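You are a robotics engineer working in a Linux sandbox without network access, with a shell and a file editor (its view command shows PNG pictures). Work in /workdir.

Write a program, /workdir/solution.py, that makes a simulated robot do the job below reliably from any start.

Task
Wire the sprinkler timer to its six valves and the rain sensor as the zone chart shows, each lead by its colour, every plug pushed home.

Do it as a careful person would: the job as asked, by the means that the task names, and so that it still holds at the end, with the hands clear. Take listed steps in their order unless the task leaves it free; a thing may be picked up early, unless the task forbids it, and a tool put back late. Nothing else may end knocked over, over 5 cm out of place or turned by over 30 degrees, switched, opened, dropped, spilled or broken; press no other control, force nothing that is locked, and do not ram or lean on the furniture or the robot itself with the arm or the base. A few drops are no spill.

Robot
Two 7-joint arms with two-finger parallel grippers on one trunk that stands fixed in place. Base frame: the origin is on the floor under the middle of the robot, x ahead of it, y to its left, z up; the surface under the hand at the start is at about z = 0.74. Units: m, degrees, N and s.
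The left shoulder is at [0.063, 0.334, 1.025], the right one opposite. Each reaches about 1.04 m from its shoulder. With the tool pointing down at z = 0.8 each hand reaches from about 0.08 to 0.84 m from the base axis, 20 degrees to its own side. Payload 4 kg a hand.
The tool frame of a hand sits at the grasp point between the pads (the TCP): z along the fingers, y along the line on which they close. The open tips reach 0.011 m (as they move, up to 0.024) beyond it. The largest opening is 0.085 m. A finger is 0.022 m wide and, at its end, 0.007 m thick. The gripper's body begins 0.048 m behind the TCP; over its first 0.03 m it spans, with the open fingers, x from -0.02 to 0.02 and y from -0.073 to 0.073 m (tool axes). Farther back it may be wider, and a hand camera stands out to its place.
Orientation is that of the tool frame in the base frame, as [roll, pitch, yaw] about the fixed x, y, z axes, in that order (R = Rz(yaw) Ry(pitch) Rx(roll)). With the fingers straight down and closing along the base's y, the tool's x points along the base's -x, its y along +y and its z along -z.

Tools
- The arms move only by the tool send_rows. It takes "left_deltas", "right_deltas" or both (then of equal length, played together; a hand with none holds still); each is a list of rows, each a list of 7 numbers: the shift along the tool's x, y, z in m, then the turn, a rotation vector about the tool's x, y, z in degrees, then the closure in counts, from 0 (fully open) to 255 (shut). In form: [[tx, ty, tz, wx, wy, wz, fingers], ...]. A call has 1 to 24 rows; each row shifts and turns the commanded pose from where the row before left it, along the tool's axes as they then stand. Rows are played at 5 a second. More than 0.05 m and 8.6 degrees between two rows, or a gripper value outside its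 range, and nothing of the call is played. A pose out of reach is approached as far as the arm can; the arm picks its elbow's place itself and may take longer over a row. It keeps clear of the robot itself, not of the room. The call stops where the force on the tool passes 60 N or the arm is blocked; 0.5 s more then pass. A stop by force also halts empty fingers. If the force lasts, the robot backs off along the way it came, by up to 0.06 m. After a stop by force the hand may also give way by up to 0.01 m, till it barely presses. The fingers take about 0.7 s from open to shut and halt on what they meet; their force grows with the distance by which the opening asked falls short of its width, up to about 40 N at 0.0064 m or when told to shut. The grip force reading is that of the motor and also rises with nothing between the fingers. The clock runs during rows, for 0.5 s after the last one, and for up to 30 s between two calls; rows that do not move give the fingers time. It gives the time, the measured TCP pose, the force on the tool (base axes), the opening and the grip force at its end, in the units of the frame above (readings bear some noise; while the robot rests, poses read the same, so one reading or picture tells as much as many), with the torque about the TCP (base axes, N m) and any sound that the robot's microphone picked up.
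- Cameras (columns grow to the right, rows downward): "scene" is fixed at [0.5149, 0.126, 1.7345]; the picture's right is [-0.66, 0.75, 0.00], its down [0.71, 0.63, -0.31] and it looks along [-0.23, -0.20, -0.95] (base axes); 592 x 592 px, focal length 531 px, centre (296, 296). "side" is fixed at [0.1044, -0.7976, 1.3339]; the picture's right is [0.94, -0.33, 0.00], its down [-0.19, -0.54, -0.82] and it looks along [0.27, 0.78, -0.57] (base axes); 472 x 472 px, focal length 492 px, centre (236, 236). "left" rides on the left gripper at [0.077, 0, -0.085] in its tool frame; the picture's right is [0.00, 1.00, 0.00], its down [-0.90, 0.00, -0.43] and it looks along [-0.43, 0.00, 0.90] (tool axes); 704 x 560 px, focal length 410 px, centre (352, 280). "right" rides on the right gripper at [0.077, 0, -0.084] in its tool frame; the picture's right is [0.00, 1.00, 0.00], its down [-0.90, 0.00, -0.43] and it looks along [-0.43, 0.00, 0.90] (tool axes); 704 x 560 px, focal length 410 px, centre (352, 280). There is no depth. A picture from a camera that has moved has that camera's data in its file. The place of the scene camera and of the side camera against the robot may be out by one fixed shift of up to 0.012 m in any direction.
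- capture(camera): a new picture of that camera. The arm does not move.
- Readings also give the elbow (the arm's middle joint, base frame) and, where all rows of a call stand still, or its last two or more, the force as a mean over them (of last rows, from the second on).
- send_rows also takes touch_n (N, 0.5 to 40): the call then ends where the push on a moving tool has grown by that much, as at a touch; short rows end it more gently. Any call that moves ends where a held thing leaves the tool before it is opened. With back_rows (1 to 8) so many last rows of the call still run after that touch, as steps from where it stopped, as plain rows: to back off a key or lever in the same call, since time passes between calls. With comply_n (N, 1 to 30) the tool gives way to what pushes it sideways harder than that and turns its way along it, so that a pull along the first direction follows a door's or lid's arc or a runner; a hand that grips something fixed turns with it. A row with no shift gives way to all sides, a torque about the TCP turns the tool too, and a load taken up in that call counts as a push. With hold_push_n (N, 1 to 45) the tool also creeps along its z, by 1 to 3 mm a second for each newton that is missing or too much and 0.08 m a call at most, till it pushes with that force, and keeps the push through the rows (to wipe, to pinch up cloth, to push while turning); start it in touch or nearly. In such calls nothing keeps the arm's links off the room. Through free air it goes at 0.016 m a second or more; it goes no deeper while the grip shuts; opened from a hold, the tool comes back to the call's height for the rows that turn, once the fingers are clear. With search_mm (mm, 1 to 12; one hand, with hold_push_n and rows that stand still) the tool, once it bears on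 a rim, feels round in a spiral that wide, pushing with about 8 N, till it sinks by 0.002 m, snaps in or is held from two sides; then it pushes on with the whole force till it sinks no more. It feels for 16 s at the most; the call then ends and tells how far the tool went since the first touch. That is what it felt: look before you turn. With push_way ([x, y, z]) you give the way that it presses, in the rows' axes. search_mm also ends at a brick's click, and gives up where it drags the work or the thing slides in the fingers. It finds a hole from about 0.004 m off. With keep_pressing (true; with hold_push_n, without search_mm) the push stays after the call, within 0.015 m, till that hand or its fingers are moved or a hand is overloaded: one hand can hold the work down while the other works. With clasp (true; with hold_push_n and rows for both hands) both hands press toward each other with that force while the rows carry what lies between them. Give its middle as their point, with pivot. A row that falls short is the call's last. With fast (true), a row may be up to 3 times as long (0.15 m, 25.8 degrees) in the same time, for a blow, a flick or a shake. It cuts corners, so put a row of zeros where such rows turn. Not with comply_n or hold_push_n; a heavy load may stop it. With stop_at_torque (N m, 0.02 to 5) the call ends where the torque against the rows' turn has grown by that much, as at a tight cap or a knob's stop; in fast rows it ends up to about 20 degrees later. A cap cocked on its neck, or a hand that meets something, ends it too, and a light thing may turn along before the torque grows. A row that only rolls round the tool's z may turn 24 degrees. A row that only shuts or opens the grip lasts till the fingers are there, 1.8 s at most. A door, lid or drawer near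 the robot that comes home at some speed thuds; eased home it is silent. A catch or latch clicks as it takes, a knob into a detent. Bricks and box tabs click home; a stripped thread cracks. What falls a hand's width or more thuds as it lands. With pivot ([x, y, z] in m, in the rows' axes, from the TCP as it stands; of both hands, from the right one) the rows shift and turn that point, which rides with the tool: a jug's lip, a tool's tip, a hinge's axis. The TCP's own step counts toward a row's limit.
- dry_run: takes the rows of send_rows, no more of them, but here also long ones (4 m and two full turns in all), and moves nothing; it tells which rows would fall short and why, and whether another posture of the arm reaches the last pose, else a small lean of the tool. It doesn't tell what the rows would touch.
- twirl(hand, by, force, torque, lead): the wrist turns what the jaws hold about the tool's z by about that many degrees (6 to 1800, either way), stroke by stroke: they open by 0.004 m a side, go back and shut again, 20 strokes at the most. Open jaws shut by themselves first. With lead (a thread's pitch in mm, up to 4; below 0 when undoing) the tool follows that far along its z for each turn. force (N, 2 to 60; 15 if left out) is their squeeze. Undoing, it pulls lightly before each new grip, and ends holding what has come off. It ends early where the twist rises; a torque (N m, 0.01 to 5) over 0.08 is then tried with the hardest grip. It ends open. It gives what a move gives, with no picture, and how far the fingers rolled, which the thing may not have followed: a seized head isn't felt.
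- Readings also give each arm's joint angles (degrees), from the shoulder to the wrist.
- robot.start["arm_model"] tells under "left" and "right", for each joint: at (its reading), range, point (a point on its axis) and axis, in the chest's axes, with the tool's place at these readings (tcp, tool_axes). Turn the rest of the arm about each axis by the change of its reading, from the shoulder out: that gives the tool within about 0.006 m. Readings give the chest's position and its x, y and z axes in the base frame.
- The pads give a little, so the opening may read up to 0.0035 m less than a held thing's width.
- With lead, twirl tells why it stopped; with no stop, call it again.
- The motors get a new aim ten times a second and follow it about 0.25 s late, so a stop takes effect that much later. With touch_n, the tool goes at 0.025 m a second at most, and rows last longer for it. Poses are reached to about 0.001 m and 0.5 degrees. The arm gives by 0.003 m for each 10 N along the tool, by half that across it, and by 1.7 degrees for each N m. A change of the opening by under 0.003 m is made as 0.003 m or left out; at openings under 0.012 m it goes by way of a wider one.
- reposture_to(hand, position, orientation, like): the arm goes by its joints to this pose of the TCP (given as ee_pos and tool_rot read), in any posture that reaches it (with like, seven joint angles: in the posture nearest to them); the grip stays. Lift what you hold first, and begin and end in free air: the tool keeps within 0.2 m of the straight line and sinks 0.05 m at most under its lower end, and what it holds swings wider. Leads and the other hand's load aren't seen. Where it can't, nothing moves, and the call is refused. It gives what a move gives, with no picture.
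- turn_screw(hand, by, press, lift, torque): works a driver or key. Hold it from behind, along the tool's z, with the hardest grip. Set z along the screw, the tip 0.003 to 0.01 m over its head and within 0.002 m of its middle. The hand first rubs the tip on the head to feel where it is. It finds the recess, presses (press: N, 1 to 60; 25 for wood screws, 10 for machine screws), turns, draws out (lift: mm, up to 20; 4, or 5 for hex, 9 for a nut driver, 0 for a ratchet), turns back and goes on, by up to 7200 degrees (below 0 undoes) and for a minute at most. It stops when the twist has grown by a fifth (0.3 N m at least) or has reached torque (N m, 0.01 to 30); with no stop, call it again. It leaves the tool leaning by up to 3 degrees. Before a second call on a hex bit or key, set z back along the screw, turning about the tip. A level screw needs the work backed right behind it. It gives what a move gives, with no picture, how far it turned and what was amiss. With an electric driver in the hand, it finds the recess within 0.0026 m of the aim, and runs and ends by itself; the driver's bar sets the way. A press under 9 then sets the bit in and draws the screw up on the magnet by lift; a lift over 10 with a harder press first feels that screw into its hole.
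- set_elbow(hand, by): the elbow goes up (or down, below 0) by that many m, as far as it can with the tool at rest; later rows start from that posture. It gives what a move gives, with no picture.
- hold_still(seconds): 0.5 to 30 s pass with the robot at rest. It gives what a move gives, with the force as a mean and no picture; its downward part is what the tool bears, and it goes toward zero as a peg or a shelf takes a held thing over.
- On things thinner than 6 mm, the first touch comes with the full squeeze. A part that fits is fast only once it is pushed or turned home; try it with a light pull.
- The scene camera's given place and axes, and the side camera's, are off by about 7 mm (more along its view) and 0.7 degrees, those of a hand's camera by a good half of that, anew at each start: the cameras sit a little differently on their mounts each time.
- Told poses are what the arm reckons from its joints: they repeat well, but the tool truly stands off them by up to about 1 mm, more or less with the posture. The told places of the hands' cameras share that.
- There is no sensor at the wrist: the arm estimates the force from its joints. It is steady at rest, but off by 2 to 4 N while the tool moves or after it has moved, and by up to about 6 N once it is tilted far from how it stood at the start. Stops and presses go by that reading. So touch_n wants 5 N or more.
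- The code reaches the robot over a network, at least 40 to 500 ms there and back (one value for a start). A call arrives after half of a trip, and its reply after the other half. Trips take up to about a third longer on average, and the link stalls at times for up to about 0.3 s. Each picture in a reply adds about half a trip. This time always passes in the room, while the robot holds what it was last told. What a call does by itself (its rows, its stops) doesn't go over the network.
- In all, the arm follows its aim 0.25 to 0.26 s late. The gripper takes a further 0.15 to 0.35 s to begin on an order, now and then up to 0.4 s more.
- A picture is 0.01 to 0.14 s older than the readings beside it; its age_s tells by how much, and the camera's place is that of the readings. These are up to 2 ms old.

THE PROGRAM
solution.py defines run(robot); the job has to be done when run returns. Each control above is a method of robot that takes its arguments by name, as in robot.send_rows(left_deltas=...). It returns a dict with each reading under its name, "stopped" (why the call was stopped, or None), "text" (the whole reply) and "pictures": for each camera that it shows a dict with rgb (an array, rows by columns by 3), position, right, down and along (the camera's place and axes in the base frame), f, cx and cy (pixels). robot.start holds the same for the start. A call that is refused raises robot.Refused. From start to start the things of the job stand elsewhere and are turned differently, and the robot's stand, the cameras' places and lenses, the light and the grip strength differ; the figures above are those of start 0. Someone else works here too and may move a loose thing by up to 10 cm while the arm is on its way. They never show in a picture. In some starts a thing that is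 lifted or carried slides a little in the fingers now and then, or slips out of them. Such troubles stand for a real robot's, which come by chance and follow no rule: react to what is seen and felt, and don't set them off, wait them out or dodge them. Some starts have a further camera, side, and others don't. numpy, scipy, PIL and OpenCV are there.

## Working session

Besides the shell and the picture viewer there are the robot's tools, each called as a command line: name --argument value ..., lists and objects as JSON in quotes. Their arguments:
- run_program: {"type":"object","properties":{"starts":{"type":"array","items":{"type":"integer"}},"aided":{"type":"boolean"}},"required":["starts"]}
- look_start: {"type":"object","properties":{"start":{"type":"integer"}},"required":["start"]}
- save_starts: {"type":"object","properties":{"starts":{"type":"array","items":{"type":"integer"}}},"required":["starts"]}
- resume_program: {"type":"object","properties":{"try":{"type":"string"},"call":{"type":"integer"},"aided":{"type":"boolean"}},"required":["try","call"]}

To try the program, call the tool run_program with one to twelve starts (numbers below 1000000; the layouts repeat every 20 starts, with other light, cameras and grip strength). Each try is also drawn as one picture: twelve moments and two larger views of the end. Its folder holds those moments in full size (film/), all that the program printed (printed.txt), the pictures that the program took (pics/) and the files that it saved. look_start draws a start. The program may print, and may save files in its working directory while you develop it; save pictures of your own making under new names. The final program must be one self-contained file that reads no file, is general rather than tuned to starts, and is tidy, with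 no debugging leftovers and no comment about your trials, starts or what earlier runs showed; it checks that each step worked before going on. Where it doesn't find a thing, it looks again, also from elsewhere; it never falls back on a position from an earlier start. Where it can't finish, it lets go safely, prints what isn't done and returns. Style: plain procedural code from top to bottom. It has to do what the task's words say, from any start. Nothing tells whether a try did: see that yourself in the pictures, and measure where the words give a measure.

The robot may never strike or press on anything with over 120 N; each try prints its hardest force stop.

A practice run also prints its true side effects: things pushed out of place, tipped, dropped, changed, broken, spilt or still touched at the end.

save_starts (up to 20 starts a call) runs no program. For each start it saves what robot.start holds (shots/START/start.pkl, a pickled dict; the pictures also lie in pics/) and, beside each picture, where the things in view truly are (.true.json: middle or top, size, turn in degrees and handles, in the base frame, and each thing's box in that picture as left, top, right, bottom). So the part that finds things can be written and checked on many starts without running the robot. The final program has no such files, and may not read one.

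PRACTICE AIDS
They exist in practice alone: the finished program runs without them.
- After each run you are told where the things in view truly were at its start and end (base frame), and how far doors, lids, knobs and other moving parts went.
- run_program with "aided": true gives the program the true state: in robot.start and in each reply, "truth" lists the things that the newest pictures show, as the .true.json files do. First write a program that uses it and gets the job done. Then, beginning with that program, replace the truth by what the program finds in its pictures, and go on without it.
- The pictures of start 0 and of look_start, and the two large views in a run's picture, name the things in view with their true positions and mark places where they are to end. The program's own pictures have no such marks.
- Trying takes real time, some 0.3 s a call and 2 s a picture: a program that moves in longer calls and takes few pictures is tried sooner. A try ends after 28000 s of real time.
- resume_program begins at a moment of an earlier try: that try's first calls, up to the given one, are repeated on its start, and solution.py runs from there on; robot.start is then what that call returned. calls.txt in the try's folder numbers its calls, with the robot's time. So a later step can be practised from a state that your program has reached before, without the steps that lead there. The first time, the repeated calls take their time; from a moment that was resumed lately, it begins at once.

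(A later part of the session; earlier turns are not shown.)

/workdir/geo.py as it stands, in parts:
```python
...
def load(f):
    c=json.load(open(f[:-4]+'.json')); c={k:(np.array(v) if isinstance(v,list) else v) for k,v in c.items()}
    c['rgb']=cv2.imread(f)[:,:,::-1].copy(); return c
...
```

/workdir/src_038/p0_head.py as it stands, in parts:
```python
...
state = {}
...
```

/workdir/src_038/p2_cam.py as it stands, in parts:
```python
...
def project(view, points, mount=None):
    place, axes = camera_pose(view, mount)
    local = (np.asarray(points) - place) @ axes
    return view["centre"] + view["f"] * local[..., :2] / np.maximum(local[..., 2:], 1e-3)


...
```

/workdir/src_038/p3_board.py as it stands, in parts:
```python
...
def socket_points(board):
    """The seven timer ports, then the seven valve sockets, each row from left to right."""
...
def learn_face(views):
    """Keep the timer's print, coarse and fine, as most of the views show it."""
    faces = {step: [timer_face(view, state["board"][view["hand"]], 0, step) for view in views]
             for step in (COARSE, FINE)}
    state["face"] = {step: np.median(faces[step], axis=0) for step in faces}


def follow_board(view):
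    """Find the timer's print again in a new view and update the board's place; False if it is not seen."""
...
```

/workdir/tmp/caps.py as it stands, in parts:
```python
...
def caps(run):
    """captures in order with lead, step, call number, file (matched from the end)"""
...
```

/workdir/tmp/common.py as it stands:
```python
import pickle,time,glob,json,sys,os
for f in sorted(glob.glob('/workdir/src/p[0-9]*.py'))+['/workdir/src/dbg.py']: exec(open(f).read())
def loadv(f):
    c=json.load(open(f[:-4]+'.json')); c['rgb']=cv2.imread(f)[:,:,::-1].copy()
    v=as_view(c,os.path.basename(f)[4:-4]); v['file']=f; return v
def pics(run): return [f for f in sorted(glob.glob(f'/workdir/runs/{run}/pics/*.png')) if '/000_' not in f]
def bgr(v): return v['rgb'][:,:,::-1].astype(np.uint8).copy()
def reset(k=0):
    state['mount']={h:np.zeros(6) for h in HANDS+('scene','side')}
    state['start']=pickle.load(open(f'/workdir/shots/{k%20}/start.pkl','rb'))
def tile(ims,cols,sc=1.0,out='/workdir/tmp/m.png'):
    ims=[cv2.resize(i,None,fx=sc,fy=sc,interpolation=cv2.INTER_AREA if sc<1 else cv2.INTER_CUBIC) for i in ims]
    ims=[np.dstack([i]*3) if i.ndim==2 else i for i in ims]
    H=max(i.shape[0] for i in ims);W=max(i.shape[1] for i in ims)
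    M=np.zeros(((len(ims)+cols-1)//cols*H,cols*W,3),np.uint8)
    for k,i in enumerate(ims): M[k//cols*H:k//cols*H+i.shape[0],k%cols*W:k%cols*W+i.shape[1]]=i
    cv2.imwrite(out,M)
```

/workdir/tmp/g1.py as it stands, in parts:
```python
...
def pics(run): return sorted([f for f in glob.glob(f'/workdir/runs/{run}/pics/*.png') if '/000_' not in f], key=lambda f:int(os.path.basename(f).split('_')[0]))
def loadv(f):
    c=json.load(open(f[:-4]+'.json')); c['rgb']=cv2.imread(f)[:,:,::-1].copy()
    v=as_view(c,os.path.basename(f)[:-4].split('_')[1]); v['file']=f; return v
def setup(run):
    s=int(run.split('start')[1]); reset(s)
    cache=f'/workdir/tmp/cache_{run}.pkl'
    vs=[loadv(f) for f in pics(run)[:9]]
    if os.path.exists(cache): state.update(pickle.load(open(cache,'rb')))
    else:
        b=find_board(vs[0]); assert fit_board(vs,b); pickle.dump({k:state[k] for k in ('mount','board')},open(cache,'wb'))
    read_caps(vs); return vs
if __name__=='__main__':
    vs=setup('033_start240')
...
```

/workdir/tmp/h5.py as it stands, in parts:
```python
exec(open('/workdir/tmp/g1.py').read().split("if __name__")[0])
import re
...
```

View /workdir/tmp/m.png

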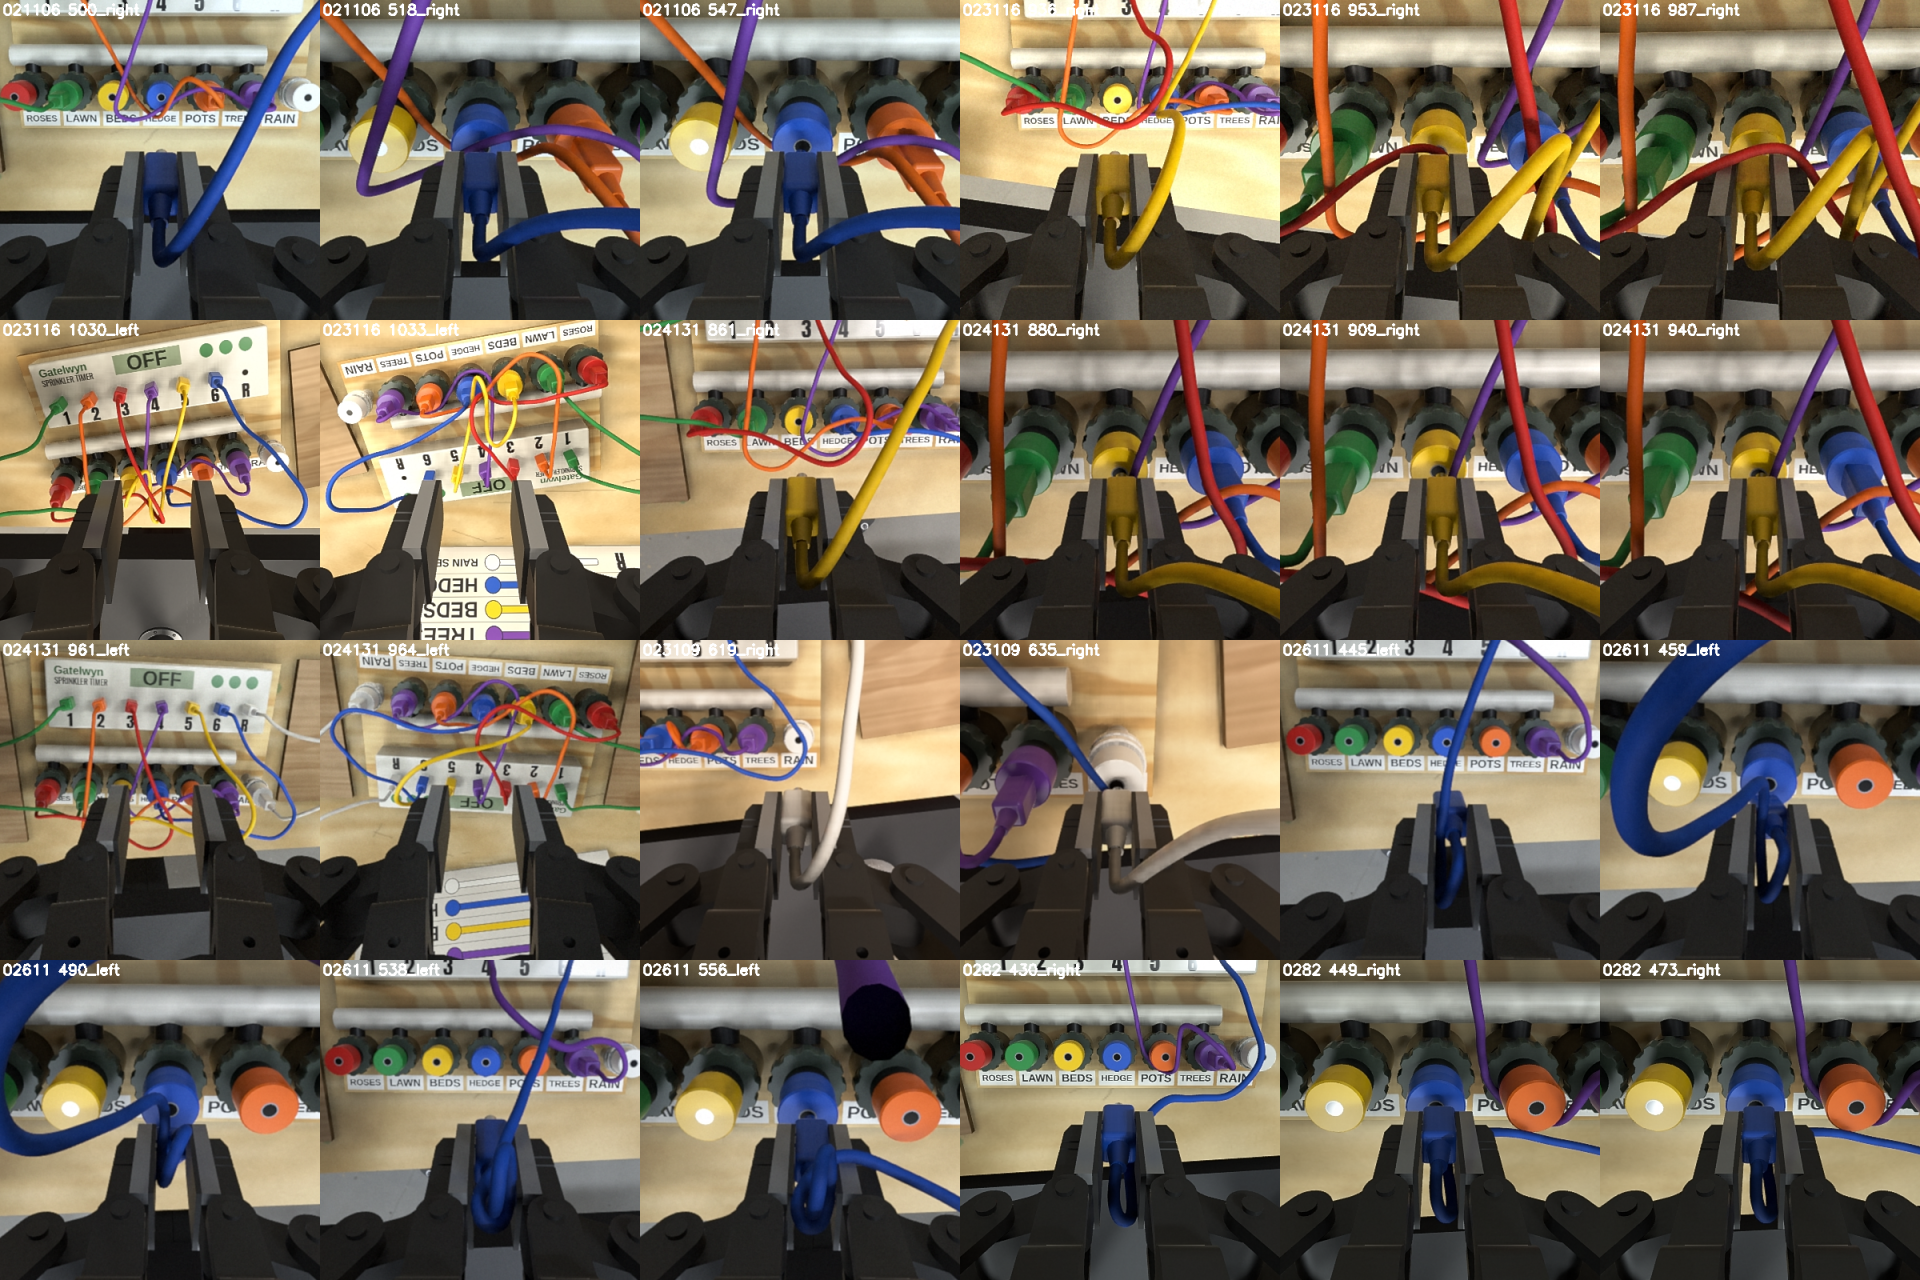

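```bash
cd /workdir; python - <<'E'
import pickle
T=pickle.load(open('tmp/T.pkl','rb'))
fmt=lambda t:f"{t['run']} {t['col']} {t['step']} {t['home']} "+' '.join(f"{d}/{F:.0f}{'*' if s else ''}" for d,F,s in t['tr'])
for D,A in ((6.0,0.6),(6.2,0.6),(6.2,0.9),(5.8,0.6)):
    n=0;L=[]
    for t in T:
        tr=t['tr'][:-1]; k=[i for i,x in enumerate(tr) if x[2]]; tr=tr[:k[0]] if k else tr
        if any(a[0]>D and b[0]-a[0]<A for a,b in zip(tr,tr[1:])): L.append(t)
    print(D,A,len(L))
    if (D,A)==(6.2,0.9):
        for t in L: print('  ',fmt(t)[:200])
E
cat > tmp/h6.py <<'E'
exec(open('/workdir/tmp/g1.py').read().split("if __name__")[0])
valve=int(sys.argv[1]); ims=[]
for run in [r for r in sorted(os.listdir('runs')) if r[:3] in sys.argv[2:]]:
    vs=setup(run); learn_face(vs)
    fs=pics(run); v=loadv(fs[-1]); follow_board(v)
    P=socket_points(state['board']['left'])[7+valve]+0.006*Z; px=project(v,P); s=410/((P-v['place'])@v['axes'])[2]*0.026
    M=np.array([[100/s,0,100-px[0]*100/s],[0,100/s,100-px[1]*100/s]])
    im=cv2.warpAffine(bgr(v),M,(200,200),flags=cv2.INTER_CUBIC)
    cv2.putText(im,run[9:],(3,18),0,0.6,(255,255,255),2); ims.append(im)
tile(ims,9,1.0)
E
python tmp/h6.py 3 027 033 038
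```

```text
6.0 0.6 11
6.2 0.6 10
6.2 0.9 10
   021_start106 blue plug_valve False 0.8/1 2.2/2 3.0/4 4.4/8 5.1/9 5.8/11 6.5/14 7.8/15 7.8/20 7.8/24 6.2/4
   023_start109 white plug_valve True 0.7/0 1.7/4 3.3/7 3.8/8 4.5/13 5.6/16 7.2/16 7.2/21 8.4/24* 9.1/28 7.3/5
   023_start116 yellow plug_valve False 0.2/-1 1.5/1 2.0/6 2.6/8 3.1/12 4.0/12 4.2/15 4.4/19 4.9/22 5.4/25 5.7/28 6.9/29 7.0/33 7.1/36 7.2/40 7.2/0
   024_start131 yellow plug_valve False 0.0/-1 1.5/1 2.6/3 3.4/4 4.1/7 5.0/8 5.7/11 7.2/11 7.2/15 7.2/19 5.6/2
   024_start131 yellow plug_valve False 0.5/0 1.8/1 3.1/4 3.8/6 4.7/8 5.4/10 6.4/12 6.9/15 8.1/16 8.3/20 8.5/23 8.5/4
   024_start131 yellow plug_valve True 0.8/0 1.7/2 2.8/4 3.5/6 4.3/8 5.0/11 6.0/13 6.9/14 7.2/17 7.2/21 8.3/13* 9.5/22 9.5/-1
   026_start11 blue plug_valve False 1.2/1 3.0/1 3.2/4 3.5/6 6.7/5 6.8/8 7.5/9 8.2/10 11.6/8 11.2/2
   026_start4 red plug_port True 0.5/1 1.4/4 2.0/5 3.0/8 3.8/9 4.0/13 4.3/16 4.9/19 5.2/21 5.2/25 5.6/27 8.0/26 8.1/30 8.1/33 8.1/37 8.1/40 8.1/44 14.0/38* 14.0/41 14.0/1
   026_start6 purple plug_port False 0.4/-0 1.3/2 1.9/4 2.1/8 2.2/10 2.3/14 2.5/17 2.9/20 3.3/21 3.5/25 4.7/28 5.5/29 6.5/31 7.7/32 8.7/34 9.8/36 11.5/36 13.1/36 14.4/38 14.9/42 15.4/44 18.1/44 18.1/46 1
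   028_start2 blue plug_valve True 0.3/0 1.0/3 2.2/5 2.7/10 3.1/14 3.4/18 4.1/22 4.6/26 5.3/30 5.6/33 7.6/33 7.7/39 8.0/43 10.3/41* 11.0/44 11.1/1
5.8 0.6 13
FOLLOW 0.6212 [ 0.  0.  0. -0.]
FOLLOW 0.5268 [ 0.   0.   0.  -0.2]
FOLLOW 0.6213 [ 0.  0.  0. -0.]
FOLLOW 0.5899 [-0.0525  0.4972  0.     -0.2   ]
FOLLOW 0.5076 [-0.4993 -0.0264  0.      0.    ]
FOLLOW 0.601 [0.0584 0.4966 0.     0.    ]
FOLLOW 0.7327 [-0.5   -0.001  0.    -0.2  ]
FOLLOW 0.6529 [0. 0. 0. 0.]
FOLLOW 0.5399 [0.  0.  0.  0.2]
FOLLOW 0.6128 [0. 0. 0. 0.]
FOLLOW 0.5503 [0. 0. 0. 0.]
FOLLOW 0.5789 [-0.499   0.0316  0.     -0.    ]
FOLLOW 0.5068 [ 0.  0.  0. -0.]
FOLLOW 0.6165 [ 0.  0.  0. -0.]
FOLLOW 0.4988 [ 0.4657 -0.5321  0.     -0.    ]
FOLLOW 0.6805 [-0.495   0.5049  0.     -0.2   ]
FOLLOW 0.4794 [-0.0397  0.4984  0.     -0.2   ]
FOLLOW 0.5851 [ 0.0065  0.5     0.     -0.    ]
FOLLOW 0.6548 [-0.4628 -0.5346  0.      0.2   ]
FOLLOW 0.6535 [ 0.4999 -0.0071  0.     -0.    ]
FOLLOW 0.5596 [0. 0. 0. 0.]
FOLLOW 0.514 [-18.2443 -17.4256   0.      -5.    ]
FOLLOW 0.7045 [ 1.9474 -1.5722  0.      1.1   ]
FOLLOW 0.7157 [ 0.  0.  0. -0.]
FOLLOW 0.6292 [-2.9948  0.5028  0.     -0.8   ]
FOLLOW 0.627 [ 0.   0.   0.  -0.2]
FOLLOW 0.505 [-1.0626 -0.9258  0.     -0.2   ]
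FOLLOW 0.5511 [-0.9653  0.5641  0.     -0.2   ]
FOLLOW 0.6544 [-0.498  -0.0451  0.     -0.2   ]
FOLLOW 0.5476 [0. 0. 0. 0.]
FOLLOW 0.5461 [-6.8993 -7.0923  0.      7.7   ]
FOLLOW 0.5781 [-56.6747 -35.8015   0.      -5.3   ]
FOLLOW 0.4928 [ 0.4998  0.0133  0.     -0.    ]
FOLLOW 0.6316 [-9.4987  0.5573  0.      3.2   ]
FOLLOW 0.5609 [-0.4989 -0.0332  0.     -0.2   ]
FOLLOW 0.593 [-0.9999  0.0168  0.     -0.2   ]
```

View /workdir/tmp/m.png

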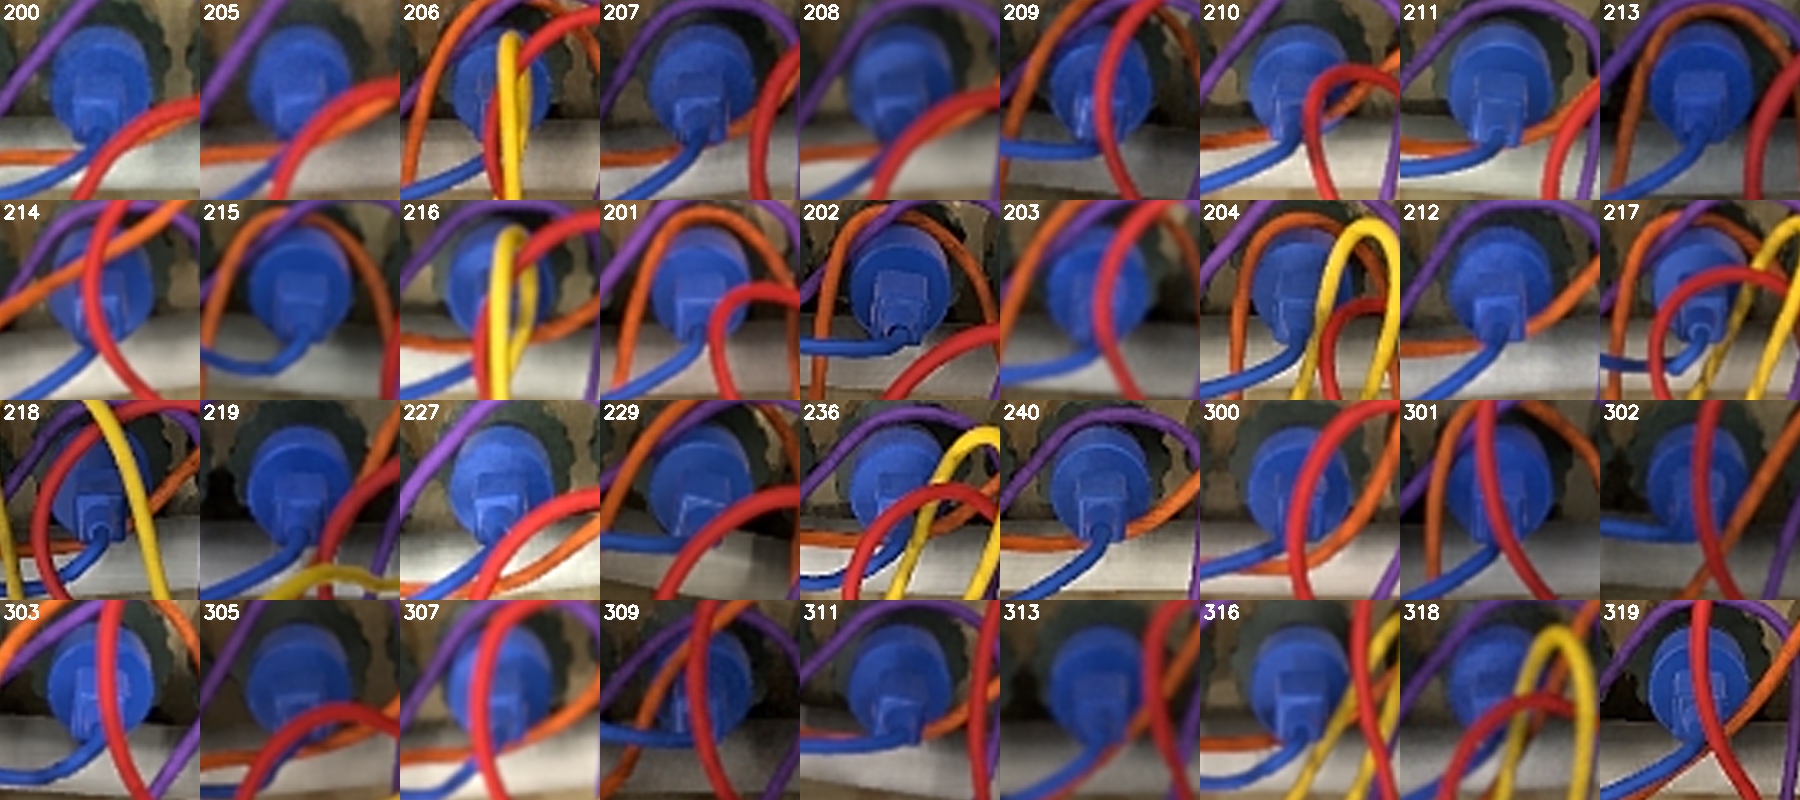

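```bash
cd /workdir; cat > tmp/h7.py <<'E'
exec(open('/workdir/tmp/g1.py').read().split("if __name__")[0])
dbg=lambda *a:None
for run in sys.argv[1:]:
    vs=setup(run); learn_face(vs); b0=state['board']['left'].copy(); out=[]
    calls=[l.split() for l in open(f'runs/{run}/calls.txt')]; caps=[int(c[0]) for c in calls if c[3]=='capture']
    for k,f in enumerate(pics(run)):
        c=json.load(open(f[:-4]+'.json'))
        if k<12 or not (1.08<c['position'][2]<1.3 and c['along'][2]<-0.7): continue
        v=loadv(f); px=project(v,socket_points(state['board'][v['hand']])[3])
        if not(50<px[0]<650 and 20<px[1]<420): continue
        if follow_board(v):
            d=state['board']['left']-b0; out.append(f"{caps[k]}{v['hand'][0]}:{d[0]*1000:.0f},{d[1]*1000:.0f},{d[3]:.1f}")
    print(run,' '.join(out))
E
python tmp/h7.py 033_start229 038_start309 038_start311 038_start316 038_start300 038_start302
```

```text
033_start229 76l:0,0,0.0 119l:0,0,0.0 188l:0,0,0.0 230l:0,0,0.0 296l:0,0,0.0 338l:0,0,0.0 402r:0,0,0.0 441r:0,0,0.0 507r:0,0,0.0 547r:0,0,0.0 611r:-18,-17,-5.1 651r:-18,-17,-5.1 718r:-18,-17,-5.1 759r:-18,-17,-5.1 792l:-18,-17,-5.1 795l:-18,-17,-5.1
038_start309 76l:0,0,0.0 118l:0,0,0.0 187l:0,0,0.0 241l:0,0,0.0 308l:0,0,0.0 353l:0,0,0.0 420r:0,0,0.0 462r:0,0,0.0 530r:0,0,0.0 570r:0,0,0.0 652r:8,-6,3.2 695r:8,-6,3.2 762r:8,-6,3.2 804r:8,-6,3.2 848l:-6,-7,7.5 851l:-6,-7,7.5
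038_start311 77l:0,0,0.0 122l:0,0,0.0 190l:0,0,0.0 232l:0,0,0.0 296l:0,0,0.0 339l:0,0,0.0 408r:0,0,0.0 457r:0,0,0.0 525r:0,0,0.0 569r:0,0,0.0 651r:-42,-36,-9.5 693r:-42,-36,-9.5 760r:-42,-36,-9.5 802r:-42,-36,-9.5 846l:-57,-36,-5.2 849l:-57,-36,-5.2
038_start316 77l:0,0,0.0 121l:0,0,0.0 187l:0,0,0.0 229l:0,0,0.0 292l:0,0,0.0 335l:0,0,0.0 401r:0,0,0.0 454r:0,0,0.0 525r:0,0,0.0 567r:0,0,0.0 634r:0,0,0.0 680r:0,0,0.0 750r:0,0,0.0 794r:0,0,0.0 838l:-9,1,3.0 841l:-9,1,3.0
038_start300 76l:0,0,0.0 121l:0,0,0.0 185l:0,0,0.0 226l:0,0,0.0 293l:0,0,0.0 336l:0,0,0.0 401r:0,0,0.0 444r:0,0,0.0 522r:-2,0,-0.9 564r:-2,0,-0.9 629r:-2,0,-0.9 670r:-2,0,-0.9 737r:-2,0,-0.9 779r:-2,0,-0.9 823l:-2,0,-0.9 826l:-2,0,-0.9
038_start302 76l:0,0,0.0 120l:0,0,0.0 192l:0,0,0.0 235l:0,0,0.0 301l:0,0,0.0 345l:0,0,0.0 411r:0,0,0.0 452r:0,0,0.0 519r:0,0,0.0 560r:0,0,0.0 639r:0,0,0.0 678r:0,0,0.0 745r:0,0,0.0 786r:0,0,0.0 833l:0,0,0.0 836l:0,0,0.0
```

```bash
cd /workdir; f(){ echo "== $1"; awk -v a=$2 -v b=$3 '$1>=a&&$1<=b{printf "%s:%s%.1f ",$1,substr($4,1,1),$2-p} {p=$2}' runs/$1/calls.txt; echo; }; f 038_start309 570 630; f 038_start311 569 630; f 033_start229 547 595; f 038_start316 794 838;  f 038_start309 804 848; f 038_start311 802 846; f 038_start301 565 612
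cat > tmp/h8.py <<'E'
exec(open('/workdir/tmp/g1.py').read().split("if __name__")[0])
ims=[]
for a in sys.argv[1:]:
    run,cs=a.split(':'); calls=[l.split() for l in open(f'runs/{run}/calls.txt')]; caps=[int(c[0]) for c in calls if c[3]=='capture']; fs=pics(run)
    for c in cs.split(','):
        im=cv2.imread(fs[caps.index(int(c))]); cv2.putText(im,run[9:]+' '+c,(3,28),0,0.9,(0,0,255),2); ims.append(im)
tile(ims,4,0.68)
E
python tmp/h8.py 038_start309:570,652,804,848 038_start311:569,651,802,846 033_start229:547,611 038_start316:794,838
```

```text
== 038_start309
570:c0.1 571:s2.8 572:s2.0 573:s0.9 574:s0.8 575:s0.8 576:s0.9 577:s0.8 578:s0.9 579:s0.8 580:s0.8 581:s0.8 582:s0.9 583:s0.8 584:s0.8 585:s6.6 586:s1.2 587:s0.8 588:s0.9 589:s0.8 590:s0.8 591:s0.9 592:s0.8 593:s0.9 594:s0.8 595:s0.9 596:s0.8 597:s1.6 598:s1.9 599:s1.2 600:s0.9 601:s2.0 602:s1.2 603:s1.3 604:s0.9 605:s3.4 606:s2.4 607:s0.9 608:s0.8 609:s1.4 610:s1.3 611:s2.2 612:s1.2 613:s0.9 614:s2.3 615:s3.7 616:s4.7 617:s0.8 618:r2.2 619:r3.5 620:s0.8 621:c0.2 622:s2.3 623:r7.2 624:c0.1 625:s5.3 626:s3.4 627:c0.2 628:s3.2 629:s1.7 630:s1.4 
== 038_start311
569:c0.4 570:s3.1 571:s2.4 572:s1.0 573:s1.1 574:s1.1 575:s1.1 576:s1.1 577:s1.1 578:s1.1 579:s1.0 580:s1.0 581:s1.1 582:s1.0 583:s6.8 584:s1.4 585:s1.1 586:s1.0 587:s1.1 588:s1.0 589:s1.0 590:s1.1 591:s1.1 592:s1.0 593:s1.1 594:s1.5 595:s2.0 596:s1.5 597:s1.0 598:s2.1 599:s1.5 600:s1.0 601:s1.2 602:s2.6 603:s2.3 604:s1.0 605:s1.2 606:s1.7 607:s2.4 608:s2.5 609:s4.2 610:s2.9 611:s1.1 612:s2.2 613:s2.6 614:s4.1 615:s4.9 616:s1.5 617:r3.2 618:r2.9 619:s1.0 620:c0.4 621:s1.8 622:r7.0 623:c0.4 624:s5.5 625:s3.4 626:c0.5 627:s3.6 628:s1.9 629:s1.7 630:s2.9 
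== 033_start229
547:c0.3 548:s3.3 549:s2.2 550:s1.0 551:s1.1 552:s1.0 553:s1.0 554:s1.1 555:s1.0 556:s1.0 557:s1.1 558:s1.0 559:s1.1 560:s1.0 561:s1.1 562:s6.5 563:s1.4 564:s1.1 565:s1.1 566:s1.1 567:s1.0 568:s1.0 569:s1.0 570:s1.1 571:s1.0 572:s1.1 573:s1.4 574:s1.4 575:s6.4 576:s1.3 577:r2.3 578:r3.6 579:s1.1 580:c0.3 581:s2.9 582:r7.3 583:c0.4 584:s5.6 585:s3.7 586:c0.4 587:s3.5 588:s1.9 589:s1.5 590:s2.8 591:s5.0 592:s2.9 593:s1.8 594:s2.7 595:s1.8 
== 038_start316
794:c0.1 795:s2.7 796:s2.1 797:s0.8 798:s0.8 799:s0.8 800:s0.8 801:s0.8 802:s0.8 803:s0.8 804:s0.9 805:s0.8 806:s0.8 807:s0.8 808:s0.8 809:s0.8 810:s7.9 811:s0.8 812:s0.8 813:s0.8 814:s0.8 815:s0.8 816:s0.9 817:s0.8 818:s0.8 819:s0.8 820:s0.8 821:s0.8 822:s0.8 823:s1.3 824:s2.3 825:s3.7 826:s3.0 827:s2.2 828:s0.8 829:s2.7 830:s2.0 831:s3.1 832:s3.6 833:s4.1 834:s0.8 835:r4.3 836:r4.2 837:h1.1 838:c0.1 
== 038_start309
804:c0.1 805:s2.8 806:s2.0 807:s0.8 808:s0.9 809:s0.8 810:s0.8 811:s0.9 812:s0.8 813:s0.9 814:s0.8 815:s0.8 816:s1.0 817:s8.0 818:s0.9 819:s0.8 820:s0.9 821:s0.8 822:s0.8 823:s0.9 824:s0.8 825:s0.8 826:s0.9 827:s0.8 828:s0.9 829:s0.8 830:s1.2 831:s2.4 832:s3.3 833:s2.5 834:s0.8 835:s2.0 836:s3.1 837:s3.9 838:s2.6 839:s0.9 840:s2.4 841:s0.8 842:s3.7 843:s4.3 844:s1.2 845:r3.8 846:r4.3 847:h1.1 848:c0.2 
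== 038_start311
802:c0.3 803:s3.2 804:s2.3 805:s1.1 806:s1.1 807:s1.1 808:s1.1 809:s1.1 810:s1.1 811:s1.0 812:s1.1 813:s1.1 814:s1.2 815:s1.0 816:s1.1 817:s8.1 818:s1.0 819:s1.1 820:s1.1 821:s1.2 822:s1.0 823:s1.1 824:s1.1 825:s1.1 826:s1.0 827:s1.2 828:s1.6 829:s2.6 830:s3.9 831:s3.5 832:s2.7 833:s1.1 834:s2.8 835:s2.4 836:s2.0 837:s1.0 838:s1.0 839:s1.5 840:s4.0 841:s4.5 842:s1.5 843:r4.5 844:r4.4 845:h1.4 846:c0.4 
== 038_start301
565:s0.8 566:s0.8 567:s0.8 568:s0.8 569:s7.8 570:s0.9 571:s0.8 572:s0.8 573:s0.8 574:s0.8 575:s0.8 576:s0.8 577:s0.8 578:s0.8 579:s0.8 580:s0.8 581:s1.2 582:s2.3 583:s3.6 584:s4.0 585:s1.2 586:r1.8 587:r3.2 588:s0.8 589:c0.1 590:s2.3 591:r7.0 592:c0.1 593:s5.2 594:s2.9 595:c0.1 596:s3.1 597:s1.7 598:s1.2 599:s2.3 600:s5.0 601:s2.4 602:s1.6 603:s2.2 604:s1.8 605:s1.2 606:s2.2 607:s4.4 608:s5.7 609:c0.2 610:s5.4 611:s5.4 612:s3.2 
```

View /workdir/tmp/m.png

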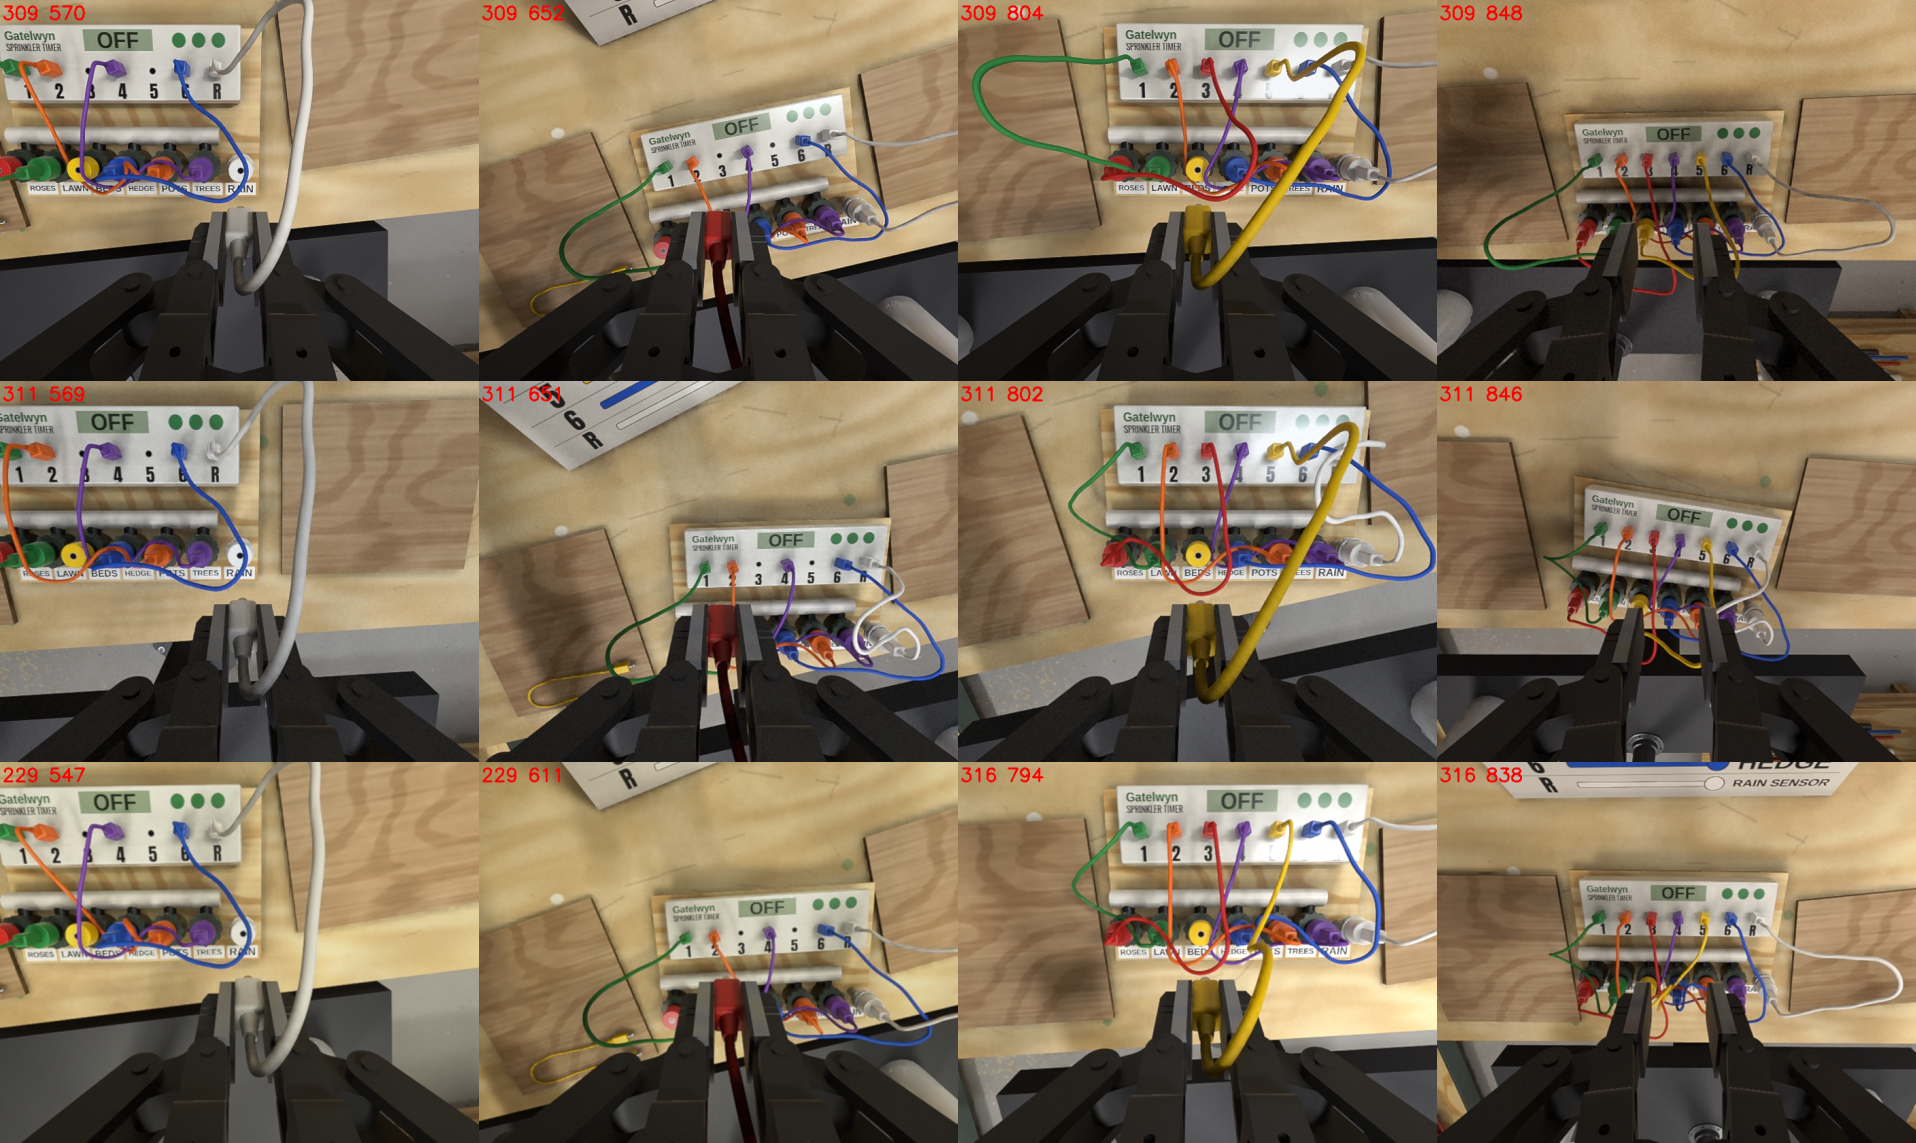

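```bash
cd /workdir; for v in 013 019 021; do grep -n -A3 "^def plan_leads" src_$v/*.py | head -4; grep -n "sorted(leads" src_$v/*.py; done; ls tmp/*.pkl | grep -v cache; cat tmp/steps.sh; for r in 011 012 013 016 017 019; do for d in runs/${r}_*; do echo $d $(grep "==== LEAD" $d/printed.txt | awk '{print $3}') "|" $(grep -c FAILED $d/printed.txt); done; done; python tmp/h7.py $(ls runs | grep -E '^02[34]_') 2>&1 | awk '{print $1,$NF}' | tr '\n' ';'
```

```text
src_019/p7_steps.py:63:def plan_leads(robot, chart):
src_019/p7_steps.py-64-    """The leads in working order: side by side, from far to near, each picked up by the hand on its side."""
src_019/p7_steps.py-65-    seen = {}
src_019/p7_steps.py-66-    for hand in HANDS:
src_019/p7_steps.py:76:    return sorted(leads, key=lambda lead: (SIDE[lead["feeder"]], -lead["distance"]))
src_021/p7_steps.py:63:def plan_leads(robot, chart):
src_021/p7_steps.py-64-    """The leads in working order: side by side, from far to near, each picked up by the hand on its side."""
src_021/p7_steps.py-65-    seen = {}
src_021/p7_steps.py-66-    for hand in HANDS:
src_021/p7_steps.py:76:    return sorted(leads, key=lambda lead: (SIDE[lead["feeder"]], -lead["distance"]))
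tmp/T.pkl
tmp/cal_012_11.pkl
tmp/dangle.pkl
tmp/lay.pkl
tmp/layouts.pkl
tmp/st_101.pkl
tmp/st_102.pkl
tmp/st_103.pkl
tmp/st_104.pkl
#!/bin/bash
for d in "$@"; do echo "== $d"; grep -E "^(==== LEAD|-- |FAILED|RESULT|INJECT|BRUSH|STRAY|Traceback)" $d/printed.txt | awk '/LEAD/{printf "\n%s %s:", $3,$4; next} /^-- /{printf " %s", substr($2,1,8); next} /^FAILED/{printf "!"; next} /^INJECT/{printf "*"; next} /^BRUSH/{printf "b"; next} /^STRAY/{printf "(s%.2f)",$2; next} /^RESULT/{printf "  => %s %s", $4,$5} /Traceback/{print} END{print ""}'; done
runs/011_start0 purple green | 1
runs/011_start16 purple | 1
runs/011_start9 purple | 1
runs/012_start0 purple green orange blue | 1
runs/012_start11 purple green orange blue white red yellow | 1
runs/012_start16 purple green orange blue | 1
runs/012_start9 purple green orange blue white | 1
runs/013_start22 purple green orange blue white red yellow | 0
runs/013_start36 purple green orange blue white red yellow | 0
runs/013_start38 purple green orange blue white red yellow | 0
runs/013_start39 purple green orange blue white red yellow | 0
runs/016_start22 white purple | 0
runs/016_start38 white purple | 0
runs/016_start45 white purple | 0
runs/016_start47 white purple | 0
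runs/017_start101 purple green orange blue white red yellow | 1
runs/017_start102 purple green orange blue white red yellow | 0
runs/017_start103 purple green orange blue white red yellow | 0
runs/017_start104 purple green orange blue white red yellow | 0
runs/019_start101 | 0
023_start109 683r:0,0,0.0;023_start110 862l:0,0,0.0;023_start111 831l:0,0,0.0;023_start112 817l:0,0,0.0;023_start113 819l:0,0,0.0;023_start114 823l:0,0,0.0;023_start115 819l:0,0,0.0;023_start116 958l:-36,-66,12.7;023_start117 811l:0,0,0.0;023_start118 827l:0,0,0.0;023_start119 847l:0,0,0.0;023_start120 885l:0,0,0.0;024_start121 842l:0,0,0.0;024_start122 841l:0,0,0.0;024_start123 835l:0,0,0.0;024_start124 825l:0,0,0.0;024_start129 826l:0,0,0.0;024_start131 901l:0,0,0.0;024_start132 827l:0,0,0.0;024_start133 881l:0,0,0.0;024_start136 853l:0,0,0.0;024_start137 853l:0,0,0.0;024_start138 829l:0,0,0.0;024_start139 829l:0,0,0.0;
```

```bash
cd /workdir; for r in 021_start106 023_start116 024_start131; do echo == $r; awk '/^SEAT False/ && $NF>5 {n=9} n>0{print; n--}' runs/$r/printed.txt | cut -c1-110; done;  python tmp/h7.py 023_start116 021_start106
```

```text
== 021_start106
SEAT False [ 1.0326  0.3776 -1.172 ] depth 6.2
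  #481 775.7 send r [0.3393, -0.0356, 0.8739] [180, 0, 0] F [-0.8, 0.5, 1.1] w 0.013 q [28, 29, -26, 108, 16, 
  #482 776.4 send r [0.3377, -0.0279, 0.8721] [-180, 0, -1] F [-0.9, 0.0, 0.8] w 0.013 q [29, 29, -25, 108, 16
  #483 777.2 send r [0.3374, -0.0278, 0.8711] [-180, 0, -1] F [-0.9, -0.6, 1.0] w 0.013 q [29, 29, -25, 108, 1
  #484 777.9 send r [0.338, -0.0278, 0.8685] [-180, 0, 0] F [-0.3, -0.7, 1.0] w 0.013 q [29, 29, -25, 108, 17,
  #485 778.7 send r [0.3378, -0.0278, 0.8663] [-180, 0, 0] F [-0.5, -0.7, 1.4] w 0.013 q [30, 30, -25, 108, 17
  #486 779.4 send r [0.3381, -0.0279, 0.8644] [-180, 0, -1] F [-0.6, -0.5, 1.1] w 0.013 q [30, 30, -25, 108, 1
  #487 780.2 send r [0.3378, -0.028, 0.8632] [-180, 0, -1] F [-0.4, -0.9, 1.4] w 0.013 q [30, 30, -25, 108, 17
  #488 780.9 send r [0.3377, -0.0279, 0.8605] [-180, 0, -1] F [0.0, -0.9, 0.9] w 0.013 q [30, 30, -25, 108, 17
== 023_start116
SEAT False [ 0.4306  0.6404 -0.6301] depth 7.2
  #896 1648.6 send r [0.3675, 0.0452, 0.8727] [-180, 0, 9] F [1.0, 2.3, -1.1] w 0.0128 q [40, 36, -16, 93, 12,
  #897 1649.5 send r [0.3668, 0.0512, 0.871] [180, 0, 9] F [1.6, 0.8, -1.9] w 0.0128 q [41, 36, -16, 92, 12, 5
  #898 1650.4 send r [0.3663, 0.0503, 0.8685] [180, 0, 9] F [1.5, 2.4, -0.7] w 0.0128 q [41, 36, -16, 92, 12, 
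  #899 1651.3 send r [0.3662, 0.0502, 0.8662] [180, 0, 9] F [1.0, 0.6, 0.7] w 0.0128 q [41, 36, -16, 92, 12, 5
  #900 1652.2 send r [0.3662, 0.05, 0.8646] [180, 0, 9] F [1.8, 1.7, -0.1] w 0.0128 q [41, 36, -16, 93, 12, 53
  #901 1653.1 send r [0.3667, 0.0513, 0.8629] [180, 0, 9] F [-0.1, 0.4, 1.2] w 0.0128 q [41, 37, -16, 92, 12, 
  #902 1654.0 send r [0.3668, 0.0511, 0.8606] [180, 0, 9] F [0.0, 0.6, -0.1] w 0.0128 q [41, 37, -16, 93, 12, 
  #903 1654.9 send r [0.3666, 0.0512, 0.8587] [180, 0, 9] F [-0.2, 1.2, 0.6] w 0.0128 q [41, 37, -16, 93, 12, 
== 024_start131
SEAT False [-0.3094 -1.0562 -1.8641] depth 5.6
  #830 1682.0 send r [0.4272, 0.0124, 0.8717] [180, 0, -4] F [-0.2, -1.2, -0.3] w 0.0128 q [34, 37, -14, 89, 1
  #831 1683.0 send r [0.4278, 0.0198, 0.8704] [180, 0, -4] F [-1.9, -1.3, -0.8] w 0.0128 q [35, 38, -14, 88, 1
  #832 1684.1 send r [0.4279, 0.0198, 0.8697] [180, 0, -4] F [-1.7, -1.1, -1.2] w 0.0128 q [35, 38, -14, 88, 1
  #833 1685.2 send r [0.4278, 0.0197, 0.8672] [180, 0, -4] F [-1.7, -0.4, -0.9] w 0.0128 q [35, 38, -14, 88, 1
  #834 1686.3 send r [0.428, 0.0199, 0.8653] [180, 0, -4] F [-1.8, -0.5, 0.0] w 0.0128 q [35, 38, -14, 89, 10,
  #835 1687.4 send r [0.428, 0.0201, 0.863] [180, 0, -4] F [-1.7, -0.3, 1.1] w 0.0128 q [35, 38, -14, 89, 10, 
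  #836 1688.5 send r [0.428, 0.0203, 0.861] [180, 0, -4] F [-1.0, 0.2, 2.3] w 0.0128 q [35, 39, -14, 89, 11, 5
  #837 1689.6 send r [0.4279, 0.0202, 0.8589] [180, 0, -4] F [-1.3, 0.5, 2.2] w 0.0128 q [35, 39, -14, 89, 11,
SEAT False [ 0.0774 -1.2807  0.2359] depth 8.5
  #860 1721.6 send r [0.4266, 0.0125, 0.8725] [-180, 0, -4] F [-1.3, 0.5, -1.1] w 0.0128 q [35, 37, -13, 90, 9
  #861 1722.7 send r [0.4277, 0.0068, 0.8713] [-180, 0, -4] F [-1.1, 0.1, 0.3] w 0.0128 q [34, 37, -13, 90, 9,
  #862 1723.8 send r [0.4279, 0.0065, 0.8699] [-180, 0, -4] F [-0.5, 0.1, 0.8] w 0.0128 q [34, 37, -13, 90, 9,
  #863 1724.9 send r [0.4276, 0.0066, 0.8674] [-180, 0, -4] F [-0.6, -0.2, 0.2] w 0.0128 q [34, 37, -13, 91, 9
  #864 1726.0 send r [0.4275, 0.0066, 0.8653] [-180, 0, -4] F [-0.9, -1.0, 0.2] w 0.0128 q [34, 37, -13, 91, 1
  #865 1727.0 send r [0.4274, 0.0064, 0.863] [-180, 0, -4] F [-0.6, -0.7, 0.2] w 0.0128 q [34, 37, -13, 91, 10
  #866 1728.2 send r [0.4275, 0.0063, 0.8613] [-180, 0, -4] F [-0.7, -0.3, 0.0] w 0.0128 q [34, 37, -13, 91, 1
  #867 1729.2 send r [0.4273, 0.0064, 0.8593] [-180, 0, -4] F [-0.4, -0.2, -0.5] w 0.0128 q [34, 38, -13, 91, 
023_start116 78l:0,0,0.0 121l:0,0,0.0 189l:0,0,0.0 232l:0,0,0.0 298l:0,0,0.0 341l:0,0,0.0 408r:0,0,0.0 451r:0,0,0.0 673r:-36,-66,12.7 727r:-36,-66,12.7 797r:-36,-66,12.7 862r:-36,-66,12.7 955l:-36,-66,12.7 958l:-36,-66,12.7
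021_start106 74l:0,0,0.0 118l:0,0,0.0 189l:0,0,0.0 231l:0,0,0.0 298l:0,0,0.0 340l:0,0,0.0 409r:0,0,0.0 452r:0,0,0.0 548r:0,0,0.0 598r:0,0,0.0 665r:0,0,0.0 710r:0,0,0.0 712r:0,0,0.0 781r:0,0,0.0 824r:0,0,0.0 860l:0,0,0.0 863l:0,0,0.0
```

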